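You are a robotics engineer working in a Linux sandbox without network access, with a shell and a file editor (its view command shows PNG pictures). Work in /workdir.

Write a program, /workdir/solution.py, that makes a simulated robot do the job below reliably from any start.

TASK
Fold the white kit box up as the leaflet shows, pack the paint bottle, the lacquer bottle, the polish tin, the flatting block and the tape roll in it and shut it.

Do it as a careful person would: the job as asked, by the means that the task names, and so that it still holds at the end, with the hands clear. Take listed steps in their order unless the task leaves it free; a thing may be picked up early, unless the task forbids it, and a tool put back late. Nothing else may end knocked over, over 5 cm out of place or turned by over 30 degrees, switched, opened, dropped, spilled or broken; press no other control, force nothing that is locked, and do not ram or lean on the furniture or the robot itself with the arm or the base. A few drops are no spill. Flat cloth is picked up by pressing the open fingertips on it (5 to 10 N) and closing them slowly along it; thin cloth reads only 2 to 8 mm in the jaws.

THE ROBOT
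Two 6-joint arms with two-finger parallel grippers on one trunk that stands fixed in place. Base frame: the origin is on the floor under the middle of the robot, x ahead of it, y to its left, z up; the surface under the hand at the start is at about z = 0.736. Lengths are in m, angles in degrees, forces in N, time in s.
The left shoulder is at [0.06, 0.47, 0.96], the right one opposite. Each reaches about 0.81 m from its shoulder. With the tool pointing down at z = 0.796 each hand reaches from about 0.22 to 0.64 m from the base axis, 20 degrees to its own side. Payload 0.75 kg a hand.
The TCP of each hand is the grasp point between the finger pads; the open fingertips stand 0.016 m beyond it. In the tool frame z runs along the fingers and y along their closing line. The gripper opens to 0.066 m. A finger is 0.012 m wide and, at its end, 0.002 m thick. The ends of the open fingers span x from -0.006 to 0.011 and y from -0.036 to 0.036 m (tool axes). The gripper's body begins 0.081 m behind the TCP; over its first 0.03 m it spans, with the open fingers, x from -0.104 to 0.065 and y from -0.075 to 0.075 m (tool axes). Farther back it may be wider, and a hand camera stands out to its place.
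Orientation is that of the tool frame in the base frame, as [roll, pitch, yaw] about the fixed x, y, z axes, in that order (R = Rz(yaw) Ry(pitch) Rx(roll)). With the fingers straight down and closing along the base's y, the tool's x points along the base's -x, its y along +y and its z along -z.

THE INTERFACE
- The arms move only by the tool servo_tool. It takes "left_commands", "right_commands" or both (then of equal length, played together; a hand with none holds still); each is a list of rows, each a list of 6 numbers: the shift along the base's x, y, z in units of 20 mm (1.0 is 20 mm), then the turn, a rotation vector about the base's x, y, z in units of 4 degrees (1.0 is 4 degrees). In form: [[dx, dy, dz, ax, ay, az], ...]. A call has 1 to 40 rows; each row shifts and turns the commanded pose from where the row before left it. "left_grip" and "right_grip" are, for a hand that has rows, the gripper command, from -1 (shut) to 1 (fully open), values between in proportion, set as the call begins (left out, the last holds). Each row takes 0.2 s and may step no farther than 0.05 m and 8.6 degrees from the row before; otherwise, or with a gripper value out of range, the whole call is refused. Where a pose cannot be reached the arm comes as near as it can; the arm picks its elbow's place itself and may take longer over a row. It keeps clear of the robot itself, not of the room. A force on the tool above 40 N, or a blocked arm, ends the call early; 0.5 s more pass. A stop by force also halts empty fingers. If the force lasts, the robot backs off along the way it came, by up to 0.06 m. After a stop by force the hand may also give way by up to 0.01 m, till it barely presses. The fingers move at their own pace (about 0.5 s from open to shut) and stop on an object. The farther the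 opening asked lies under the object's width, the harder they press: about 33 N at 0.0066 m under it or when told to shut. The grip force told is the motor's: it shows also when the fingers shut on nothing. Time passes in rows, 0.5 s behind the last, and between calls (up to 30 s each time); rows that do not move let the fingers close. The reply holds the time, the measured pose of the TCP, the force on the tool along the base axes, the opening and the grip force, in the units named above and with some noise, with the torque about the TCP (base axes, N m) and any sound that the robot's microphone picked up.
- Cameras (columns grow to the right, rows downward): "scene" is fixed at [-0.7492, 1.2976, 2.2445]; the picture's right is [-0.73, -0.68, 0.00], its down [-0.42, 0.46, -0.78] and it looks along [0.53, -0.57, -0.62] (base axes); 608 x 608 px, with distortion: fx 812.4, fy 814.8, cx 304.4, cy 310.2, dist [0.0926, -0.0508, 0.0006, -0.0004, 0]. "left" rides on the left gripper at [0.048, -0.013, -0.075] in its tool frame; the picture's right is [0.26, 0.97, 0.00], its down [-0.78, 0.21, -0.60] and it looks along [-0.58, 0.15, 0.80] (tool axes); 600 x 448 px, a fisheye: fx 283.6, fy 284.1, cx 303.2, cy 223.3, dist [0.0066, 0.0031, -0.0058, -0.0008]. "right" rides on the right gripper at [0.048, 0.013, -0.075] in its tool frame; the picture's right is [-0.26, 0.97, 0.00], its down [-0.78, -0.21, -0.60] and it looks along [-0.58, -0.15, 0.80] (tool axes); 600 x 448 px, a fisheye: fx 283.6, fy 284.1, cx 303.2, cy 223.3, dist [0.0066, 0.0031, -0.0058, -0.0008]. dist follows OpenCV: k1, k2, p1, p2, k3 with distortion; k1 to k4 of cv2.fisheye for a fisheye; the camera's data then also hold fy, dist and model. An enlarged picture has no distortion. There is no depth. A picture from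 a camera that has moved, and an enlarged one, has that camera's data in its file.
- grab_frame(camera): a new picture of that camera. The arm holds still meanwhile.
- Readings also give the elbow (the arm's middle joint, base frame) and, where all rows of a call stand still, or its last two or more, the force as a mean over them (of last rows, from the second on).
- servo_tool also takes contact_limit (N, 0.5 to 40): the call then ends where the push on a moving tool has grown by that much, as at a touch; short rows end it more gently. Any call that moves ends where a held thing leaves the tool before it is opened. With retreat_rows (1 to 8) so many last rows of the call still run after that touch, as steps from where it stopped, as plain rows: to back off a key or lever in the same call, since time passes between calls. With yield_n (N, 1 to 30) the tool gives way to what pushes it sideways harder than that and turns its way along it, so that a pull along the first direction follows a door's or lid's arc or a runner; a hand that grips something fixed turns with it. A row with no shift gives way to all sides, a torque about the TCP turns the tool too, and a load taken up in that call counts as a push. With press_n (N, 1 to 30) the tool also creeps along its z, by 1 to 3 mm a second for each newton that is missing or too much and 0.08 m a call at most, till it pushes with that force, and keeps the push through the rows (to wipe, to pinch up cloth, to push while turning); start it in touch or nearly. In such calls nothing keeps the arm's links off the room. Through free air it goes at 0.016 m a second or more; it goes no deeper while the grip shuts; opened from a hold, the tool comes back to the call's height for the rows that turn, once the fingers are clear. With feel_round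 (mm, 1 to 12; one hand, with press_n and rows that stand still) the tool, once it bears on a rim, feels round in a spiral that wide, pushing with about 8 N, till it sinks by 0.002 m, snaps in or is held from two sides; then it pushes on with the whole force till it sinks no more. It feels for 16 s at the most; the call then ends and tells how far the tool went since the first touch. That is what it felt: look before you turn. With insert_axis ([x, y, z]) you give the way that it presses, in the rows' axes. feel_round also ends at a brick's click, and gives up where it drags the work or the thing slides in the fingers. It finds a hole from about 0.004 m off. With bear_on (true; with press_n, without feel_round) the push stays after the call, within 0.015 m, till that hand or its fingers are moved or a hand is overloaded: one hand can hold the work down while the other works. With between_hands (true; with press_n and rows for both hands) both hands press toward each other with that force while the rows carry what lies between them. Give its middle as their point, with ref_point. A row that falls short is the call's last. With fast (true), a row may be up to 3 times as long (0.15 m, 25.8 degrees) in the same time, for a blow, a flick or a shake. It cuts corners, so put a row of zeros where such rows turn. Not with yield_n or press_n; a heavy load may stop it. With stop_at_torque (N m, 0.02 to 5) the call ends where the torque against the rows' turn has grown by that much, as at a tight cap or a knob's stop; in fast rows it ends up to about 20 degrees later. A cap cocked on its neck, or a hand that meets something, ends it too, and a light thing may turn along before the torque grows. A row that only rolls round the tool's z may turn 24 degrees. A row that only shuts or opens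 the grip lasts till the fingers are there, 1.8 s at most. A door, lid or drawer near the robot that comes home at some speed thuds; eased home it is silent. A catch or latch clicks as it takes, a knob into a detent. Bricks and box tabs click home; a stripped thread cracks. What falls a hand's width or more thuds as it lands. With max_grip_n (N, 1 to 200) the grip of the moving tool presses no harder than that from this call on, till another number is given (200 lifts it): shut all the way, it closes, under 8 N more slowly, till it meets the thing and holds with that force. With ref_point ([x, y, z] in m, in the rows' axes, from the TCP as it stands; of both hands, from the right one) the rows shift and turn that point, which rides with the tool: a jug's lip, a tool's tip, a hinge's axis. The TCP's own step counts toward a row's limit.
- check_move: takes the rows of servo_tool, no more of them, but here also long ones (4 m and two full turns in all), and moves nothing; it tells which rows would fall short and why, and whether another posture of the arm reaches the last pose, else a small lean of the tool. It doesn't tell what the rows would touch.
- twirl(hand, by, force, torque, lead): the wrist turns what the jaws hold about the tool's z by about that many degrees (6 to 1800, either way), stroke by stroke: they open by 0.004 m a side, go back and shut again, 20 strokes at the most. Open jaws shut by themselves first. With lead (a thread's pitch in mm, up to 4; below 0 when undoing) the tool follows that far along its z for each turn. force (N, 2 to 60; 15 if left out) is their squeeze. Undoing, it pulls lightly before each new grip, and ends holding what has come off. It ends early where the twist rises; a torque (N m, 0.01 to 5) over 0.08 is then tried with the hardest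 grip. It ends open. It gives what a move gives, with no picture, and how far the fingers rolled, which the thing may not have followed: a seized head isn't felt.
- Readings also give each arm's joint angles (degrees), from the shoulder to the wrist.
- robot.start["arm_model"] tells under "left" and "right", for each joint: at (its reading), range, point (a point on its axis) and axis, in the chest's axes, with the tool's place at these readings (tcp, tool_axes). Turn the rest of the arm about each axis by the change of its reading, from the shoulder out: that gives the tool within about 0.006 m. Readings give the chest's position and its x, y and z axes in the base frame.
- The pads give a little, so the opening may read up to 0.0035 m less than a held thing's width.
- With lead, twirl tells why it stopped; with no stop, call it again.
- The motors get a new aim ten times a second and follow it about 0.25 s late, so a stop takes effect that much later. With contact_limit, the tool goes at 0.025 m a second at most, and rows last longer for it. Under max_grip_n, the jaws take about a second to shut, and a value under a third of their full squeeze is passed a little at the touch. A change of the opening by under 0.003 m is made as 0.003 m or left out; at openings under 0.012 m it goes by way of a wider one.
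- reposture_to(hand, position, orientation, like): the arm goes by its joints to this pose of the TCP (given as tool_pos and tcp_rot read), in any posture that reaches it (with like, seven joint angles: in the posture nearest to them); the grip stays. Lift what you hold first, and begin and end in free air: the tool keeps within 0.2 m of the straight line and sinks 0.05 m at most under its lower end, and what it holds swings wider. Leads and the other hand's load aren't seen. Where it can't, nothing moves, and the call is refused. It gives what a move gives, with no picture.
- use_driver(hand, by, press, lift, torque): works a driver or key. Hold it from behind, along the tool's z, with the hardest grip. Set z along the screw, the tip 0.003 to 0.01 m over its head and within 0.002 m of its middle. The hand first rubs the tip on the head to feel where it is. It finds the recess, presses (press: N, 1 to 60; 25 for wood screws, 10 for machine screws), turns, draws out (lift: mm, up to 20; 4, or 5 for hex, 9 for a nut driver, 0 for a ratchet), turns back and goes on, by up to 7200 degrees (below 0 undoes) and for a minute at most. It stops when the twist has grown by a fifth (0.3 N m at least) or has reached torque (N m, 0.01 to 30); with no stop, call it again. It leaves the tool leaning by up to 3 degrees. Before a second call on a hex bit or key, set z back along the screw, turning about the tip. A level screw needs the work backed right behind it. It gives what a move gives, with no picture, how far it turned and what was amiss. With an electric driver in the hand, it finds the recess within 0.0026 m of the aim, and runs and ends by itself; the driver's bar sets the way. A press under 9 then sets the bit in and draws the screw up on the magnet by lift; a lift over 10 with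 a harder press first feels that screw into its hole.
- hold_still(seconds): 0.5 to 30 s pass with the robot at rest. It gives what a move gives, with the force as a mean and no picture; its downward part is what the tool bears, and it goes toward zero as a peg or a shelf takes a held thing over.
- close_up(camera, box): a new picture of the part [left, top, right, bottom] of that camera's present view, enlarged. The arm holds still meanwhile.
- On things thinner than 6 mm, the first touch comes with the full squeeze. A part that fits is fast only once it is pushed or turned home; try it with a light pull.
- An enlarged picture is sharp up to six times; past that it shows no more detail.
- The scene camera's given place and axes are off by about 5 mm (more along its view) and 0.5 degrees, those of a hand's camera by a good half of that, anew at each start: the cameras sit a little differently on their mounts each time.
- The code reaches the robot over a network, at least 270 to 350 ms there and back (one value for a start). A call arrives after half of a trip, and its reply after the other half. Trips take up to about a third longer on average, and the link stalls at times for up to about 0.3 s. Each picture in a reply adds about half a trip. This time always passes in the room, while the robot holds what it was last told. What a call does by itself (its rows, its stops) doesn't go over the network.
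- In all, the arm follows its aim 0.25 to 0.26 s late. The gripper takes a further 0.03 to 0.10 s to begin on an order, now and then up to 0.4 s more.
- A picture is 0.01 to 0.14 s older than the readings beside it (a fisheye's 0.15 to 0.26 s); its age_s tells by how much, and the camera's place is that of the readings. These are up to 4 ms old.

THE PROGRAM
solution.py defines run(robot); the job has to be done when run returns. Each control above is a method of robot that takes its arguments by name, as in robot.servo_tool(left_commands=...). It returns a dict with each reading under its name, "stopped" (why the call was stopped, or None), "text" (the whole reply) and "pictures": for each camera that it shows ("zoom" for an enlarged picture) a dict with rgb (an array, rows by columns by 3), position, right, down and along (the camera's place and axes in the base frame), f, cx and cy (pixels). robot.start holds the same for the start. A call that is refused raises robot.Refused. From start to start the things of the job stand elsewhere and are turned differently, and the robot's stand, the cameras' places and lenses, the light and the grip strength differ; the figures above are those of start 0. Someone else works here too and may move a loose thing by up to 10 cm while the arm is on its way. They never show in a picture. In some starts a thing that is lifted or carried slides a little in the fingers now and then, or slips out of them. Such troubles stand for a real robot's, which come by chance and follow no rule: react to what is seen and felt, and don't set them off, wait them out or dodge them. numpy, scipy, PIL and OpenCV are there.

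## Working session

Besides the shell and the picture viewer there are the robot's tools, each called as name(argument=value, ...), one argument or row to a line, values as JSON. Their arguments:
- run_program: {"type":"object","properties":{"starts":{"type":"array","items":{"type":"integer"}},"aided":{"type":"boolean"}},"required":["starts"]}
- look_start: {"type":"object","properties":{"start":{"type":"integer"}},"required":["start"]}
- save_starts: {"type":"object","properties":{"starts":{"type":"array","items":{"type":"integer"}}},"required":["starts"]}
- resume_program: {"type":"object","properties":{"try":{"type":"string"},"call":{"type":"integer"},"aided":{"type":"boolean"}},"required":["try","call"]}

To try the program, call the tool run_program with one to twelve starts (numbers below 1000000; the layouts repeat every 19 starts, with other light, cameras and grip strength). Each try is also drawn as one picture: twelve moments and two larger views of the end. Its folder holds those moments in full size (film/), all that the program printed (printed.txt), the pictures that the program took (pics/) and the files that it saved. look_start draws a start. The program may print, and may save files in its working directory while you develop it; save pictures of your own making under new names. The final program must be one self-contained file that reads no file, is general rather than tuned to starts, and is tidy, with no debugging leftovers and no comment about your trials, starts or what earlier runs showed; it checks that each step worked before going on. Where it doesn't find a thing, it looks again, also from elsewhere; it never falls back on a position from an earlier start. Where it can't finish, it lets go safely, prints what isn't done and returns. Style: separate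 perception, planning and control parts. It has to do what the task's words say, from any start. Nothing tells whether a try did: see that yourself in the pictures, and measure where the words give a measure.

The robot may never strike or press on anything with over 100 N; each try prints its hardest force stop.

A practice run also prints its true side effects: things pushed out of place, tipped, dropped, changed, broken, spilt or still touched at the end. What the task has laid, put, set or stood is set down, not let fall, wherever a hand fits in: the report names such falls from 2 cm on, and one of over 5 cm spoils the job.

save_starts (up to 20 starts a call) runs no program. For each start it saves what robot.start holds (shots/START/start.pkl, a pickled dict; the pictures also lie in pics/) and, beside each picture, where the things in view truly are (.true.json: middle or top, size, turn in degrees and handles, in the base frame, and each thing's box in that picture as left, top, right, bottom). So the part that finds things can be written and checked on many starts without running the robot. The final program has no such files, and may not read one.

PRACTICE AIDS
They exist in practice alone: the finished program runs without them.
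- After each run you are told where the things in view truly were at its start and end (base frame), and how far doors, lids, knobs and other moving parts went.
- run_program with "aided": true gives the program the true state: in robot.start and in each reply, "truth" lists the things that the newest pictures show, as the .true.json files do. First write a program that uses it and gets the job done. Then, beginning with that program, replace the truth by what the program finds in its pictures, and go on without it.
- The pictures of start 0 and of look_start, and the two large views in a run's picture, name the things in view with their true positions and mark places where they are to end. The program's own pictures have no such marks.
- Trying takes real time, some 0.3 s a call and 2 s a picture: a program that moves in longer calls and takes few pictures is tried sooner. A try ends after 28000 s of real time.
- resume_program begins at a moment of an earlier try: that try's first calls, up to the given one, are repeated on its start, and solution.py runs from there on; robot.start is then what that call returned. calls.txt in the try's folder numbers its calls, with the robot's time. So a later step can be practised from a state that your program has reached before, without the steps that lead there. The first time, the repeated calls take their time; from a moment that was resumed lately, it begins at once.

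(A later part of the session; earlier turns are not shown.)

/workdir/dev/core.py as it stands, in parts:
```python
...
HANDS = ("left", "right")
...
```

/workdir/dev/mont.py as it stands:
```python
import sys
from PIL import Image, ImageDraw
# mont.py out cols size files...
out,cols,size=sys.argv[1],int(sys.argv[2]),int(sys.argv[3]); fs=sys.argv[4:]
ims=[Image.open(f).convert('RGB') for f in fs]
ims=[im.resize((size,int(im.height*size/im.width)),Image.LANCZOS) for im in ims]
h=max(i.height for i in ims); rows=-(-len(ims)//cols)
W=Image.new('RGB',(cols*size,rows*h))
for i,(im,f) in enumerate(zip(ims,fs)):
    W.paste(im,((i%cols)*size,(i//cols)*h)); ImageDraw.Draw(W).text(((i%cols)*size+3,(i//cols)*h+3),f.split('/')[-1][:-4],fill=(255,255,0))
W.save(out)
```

View /tmp/m.png

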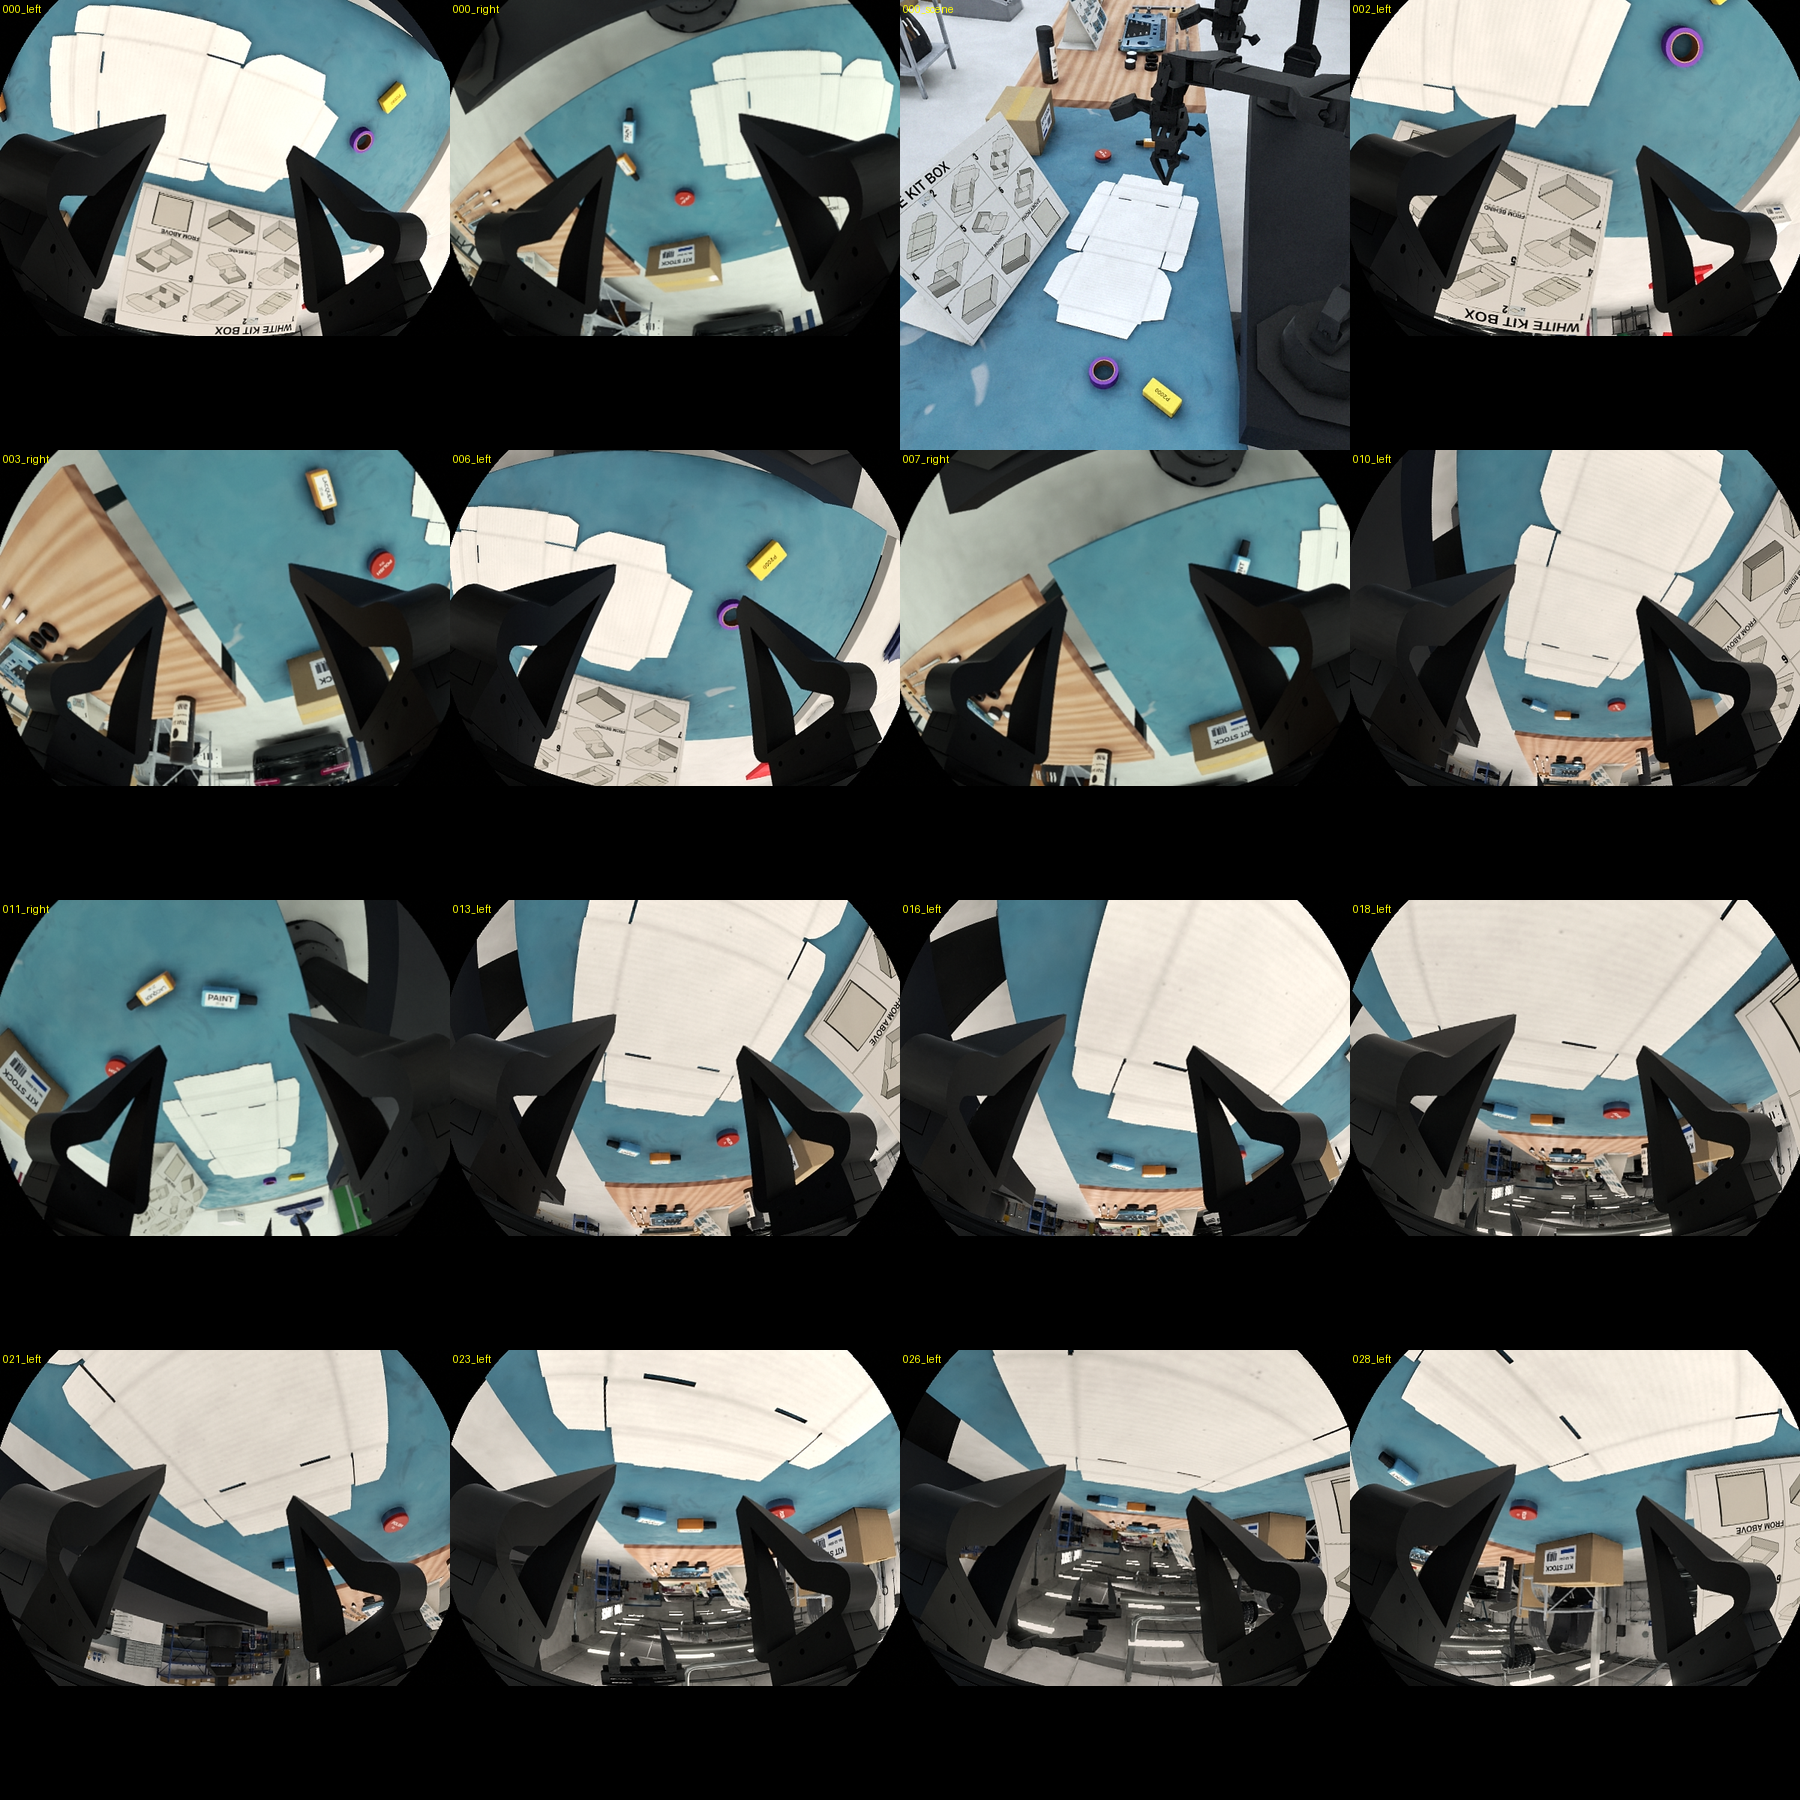

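```bash
cd /workdir && cat > /tmp/col.py <<'E'
import pickle,sys,glob; sys.path.insert(0,'dev'); from core import *
np.set_printoptions(precision=2,suppress=True,linewidth=200)
ims=[]
for s in range(19):
    st=pickle.load(open(f'shots/{s}/start.pkl','rb')); o=f'{s:2d}'
    for h in HANDS:
        rgb=np.asarray(st['pictures'][h]['rgb']); f=rgb.reshape(-1,3).astype(float)
        t=(f[:,2]>1.3*f[:,0])&(f[:,2]>50); tab=np.median(f[t],0)
        mn=f.min(1); w=np.median(f[mn>=np.percentile(mn,97)],0)
        o+=' %s tab %s white %s  r/b %.2f-%.2f'%(h[0],tab.astype(int),w.astype(int),*np.percentile(f[t,0]/f[t,2],[5,95]))
        if h=='right': ims.append(cv2.resize(rgb[...,::-1],(360,269),interpolation=cv2.INTER_AREA))
    print(o,np.round(st['left_tool_pos'],2),np.round(st['right_tool_pos'],2))
ims.append(ims[0]*0)
cv2.imwrite('/tmp/m.png',np.vstack([np.hstack(ims[k:k+5]) for k in range(0,20,5)]))
E
python3 /tmp/col.py
```

```text
 0 l tab [ 68 116 149] white [206 225 239]  r/b 0.41-0.62 r tab [ 65  97 125] white [211 215 232]  r/b 0.47-0.56 [0.34 0.09 1.04] [ 0.37 -0.2   0.99]
 1 l tab [ 89 133 160] white [239 236 234]  r/b 0.50-0.63 r tab [ 69 115 144] white [232 227 225]  r/b 0.43-0.56 [0.33 0.12 1.05] [ 0.38 -0.27  1.04]
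 2 l tab [ 60  93 130] white [214 200 202]  r/b 0.41-0.58 r tab [ 64 101 133] white [209 214 216]  r/b 0.44-0.57 [0.28 0.07 1.06] [ 0.32 -0.15  1.02]
 3 l tab [ 94 145 158] white [255 255 246]  r/b 0.53-0.69 r tab [ 85 140 149] white [242 249 233]  r/b 0.51-0.62 [0.36 0.21 1.  ] [ 0.28 -0.07  1.07]
 4 l tab [ 87 136 150] white [215 235 219]  r/b 0.52-0.66 r tab [ 89 130 149] white [221 234 227]  r/b 0.55-0.65 [0.29 0.03 1.07] [ 0.46 -0.35  1.01]
 5 l tab [ 70 112 135] white [238 237 244]  r/b 0.45-0.62 r tab [ 65 119 140] white [240 249 250]  r/b 0.42-0.56 [0.35 0.01 1.  ] [ 0.29 -0.4   1.03]
 6 l tab [ 77 102 144] white [252 231 231]  r/b 0.45-0.63 r tab [ 84 119 168] white [255 255 255]  r/b 0.45-0.60 [0.35 0.07 1.  ] [ 0.31 -0.17  1.06]
 7 l tab [ 84 116 149] white [220 236 239]  r/b 0.51-0.64 r tab [ 76 107 138] white [220 231 218]  r/b 0.50-0.61 [0.35 0.05 1.03] [ 0.4  -0.26  1.02]
 8 l tab [ 72  93 147] white [188 189 180]  r/b 0.44-0.57 r tab [ 93 122 188] white [253 253 243]  r/b 0.45-0.56 [0.34 0.08 1.03] [ 0.43 -0.24  0.99]
 9 l tab [ 81 100 142] white [197 187 199]  r/b 0.51-0.63 r tab [ 65  91 123] white [188 191 183]  r/b 0.48-0.59 [0.34 0.09 0.99] [ 0.38 -0.25  1.06]
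10 l tab [ 78 105 164] white [255 248 254]  r/b 0.44-0.59 r tab [ 59  85 120] white [219 229 225]  r/b 0.44-0.54 [0.34 0.08 1.04] [ 0.45 -0.32  0.98]
11 l tab [ 62 116 156] white [231 242 249]  r/b 0.34-0.60 r tab [ 54 112 132] white [227 248 231]  r/b 0.37-0.48 [0.34 0.1  1.03] [ 0.46 -0.34  1.01]
12 l tab [113 149 180] white [251 253 243]  r/b 0.58-0.70 r tab [113 157 191] white [245 255 253]  r/b 0.55-0.66 [0.34 0.09 0.99] [ 0.32 -0.16  1.05]
13 l tab [100 134 198] white [237 237 235]  r/b 0.45-0.65 r tab [ 87 117 190] white [240 224 234]  r/b 0.41-0.52 [0.33 0.13 1.03] [ 0.39 -0.24  0.98]
14 l tab [ 85 121 154] white [229 229 225]  r/b 0.50-0.64 r tab [ 84 127 153] white [255 255 245]  r/b 0.50-0.61 [0.35 0.06 1.  ] [ 0.38 -0.31  1.03]
15 l tab [ 89 121 144] white [244 253 234]  r/b 0.57-0.69 r tab [ 87 115 142] white [255 255 241]  r/b 0.56-0.66 [0.38 0.17 0.99] [ 0.47 -0.3   0.99]
16 l tab [ 96 148 175] white [230 248 223]  r/b 0.51-0.63 r tab [101 126 154] white [255 243 222]  r/b 0.61-0.71 [0.34 0.08 1.02] [ 0.44 -0.33  1.04]
17 l tab [ 89 130 161] white [250 225 213]  r/b 0.50-0.63 r tab [ 66 122 147] white [201 215 198]  r/b 0.41-0.51 [0.35 0.05 1.01] [ 0.44 -0.35  1.03]
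18 l tab [ 62 116 139] white [198 206 217]  r/b 0.40-0.51 r tab [ 68 117 136] white [214 211 200]  r/b 0.43-0.56 [0.42 0.34 1.03] [ 0.35 -0.04  1.  ]
```

View /tmp/m.png

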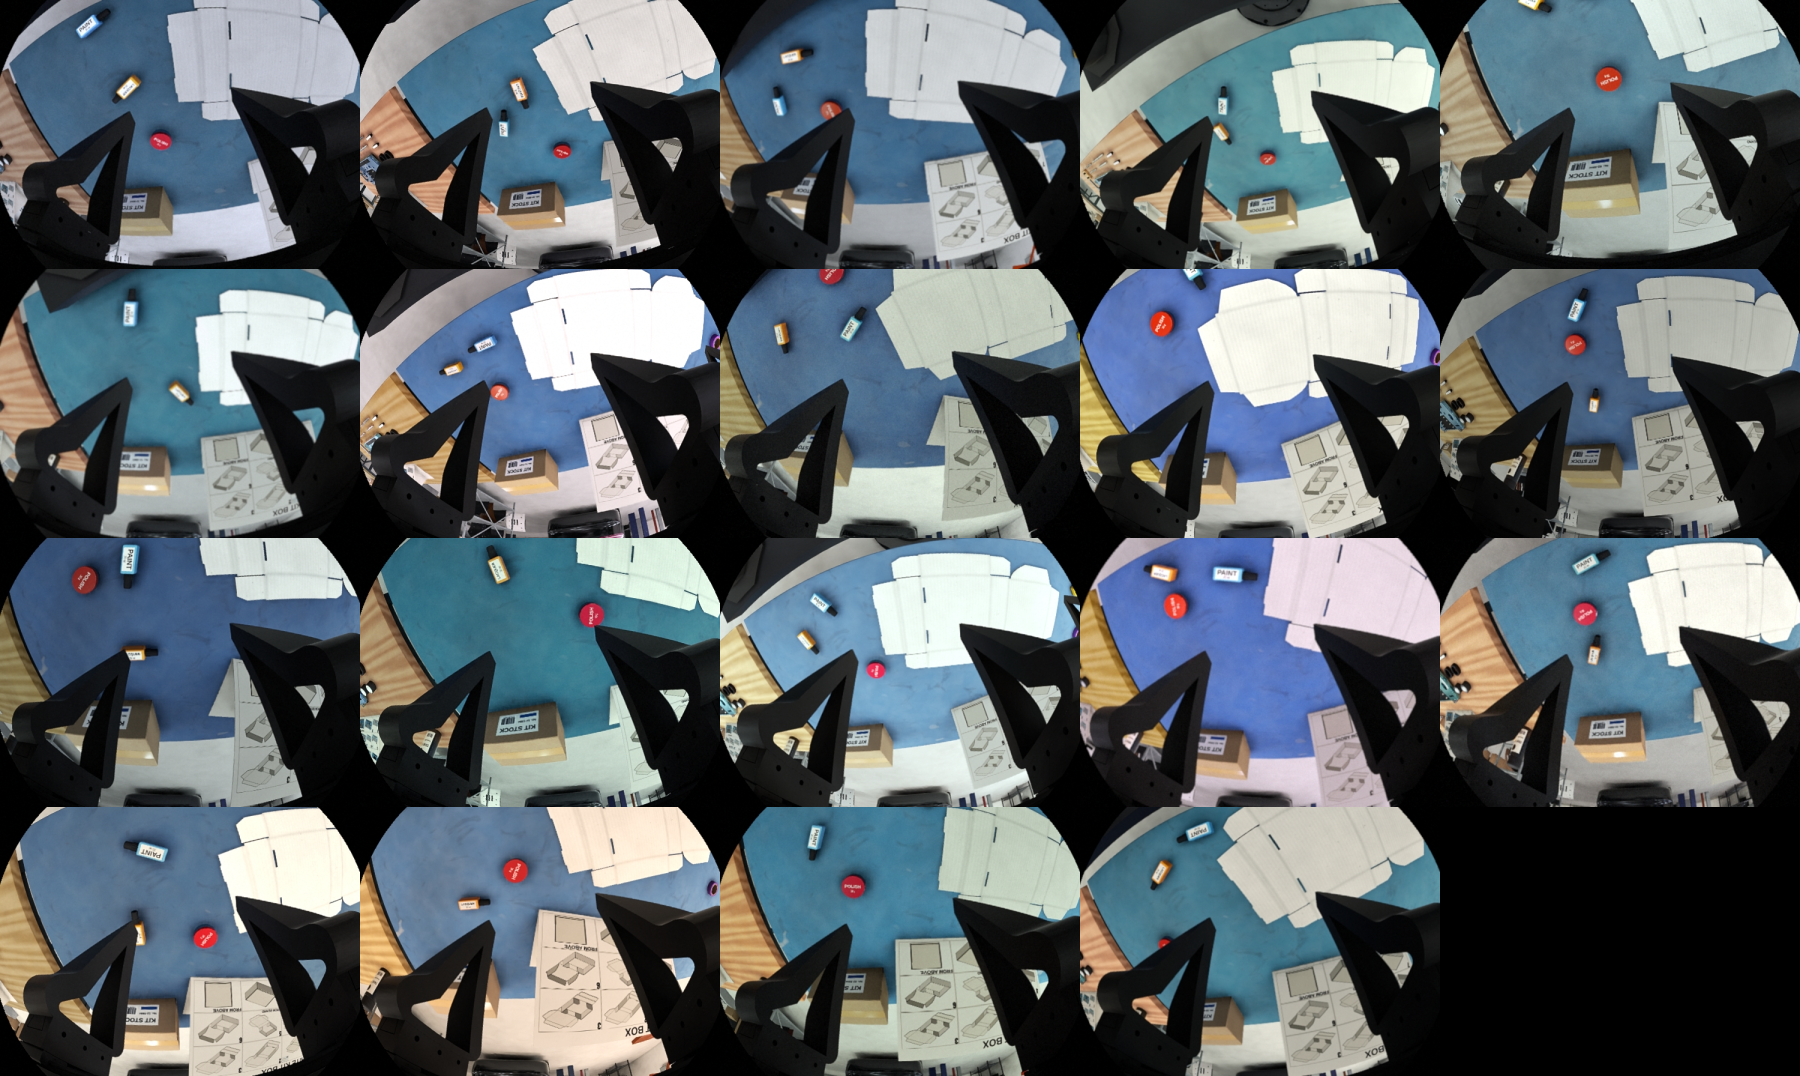

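```bash
cd /workdir && ls runs/0[345]*_start6/pics/*{left,right}.png | grep -v /000_ | tr '\n' ' ' | sed 's/_start6.pics//g; s/runs.//g'; python3 dev/mont.py /tmp/m.png 3 600 $(ls runs/0[345]*_start6/pics/*{left,right}.png | grep -v /000_ | tail -4) $(ls runs/055_start6/pics/*zoom*.png | tail -1) $(ls runs/050_start6/pics/*zoom*.png | head -1)
```

```text
035/152_left.png 035/153_right.png 035/162_left.png 035/163_right.png 037/146_right.png 037/154_right.png 037/161_right.png 038/146_right.png 038/155_right.png 038/161_right.png 
```

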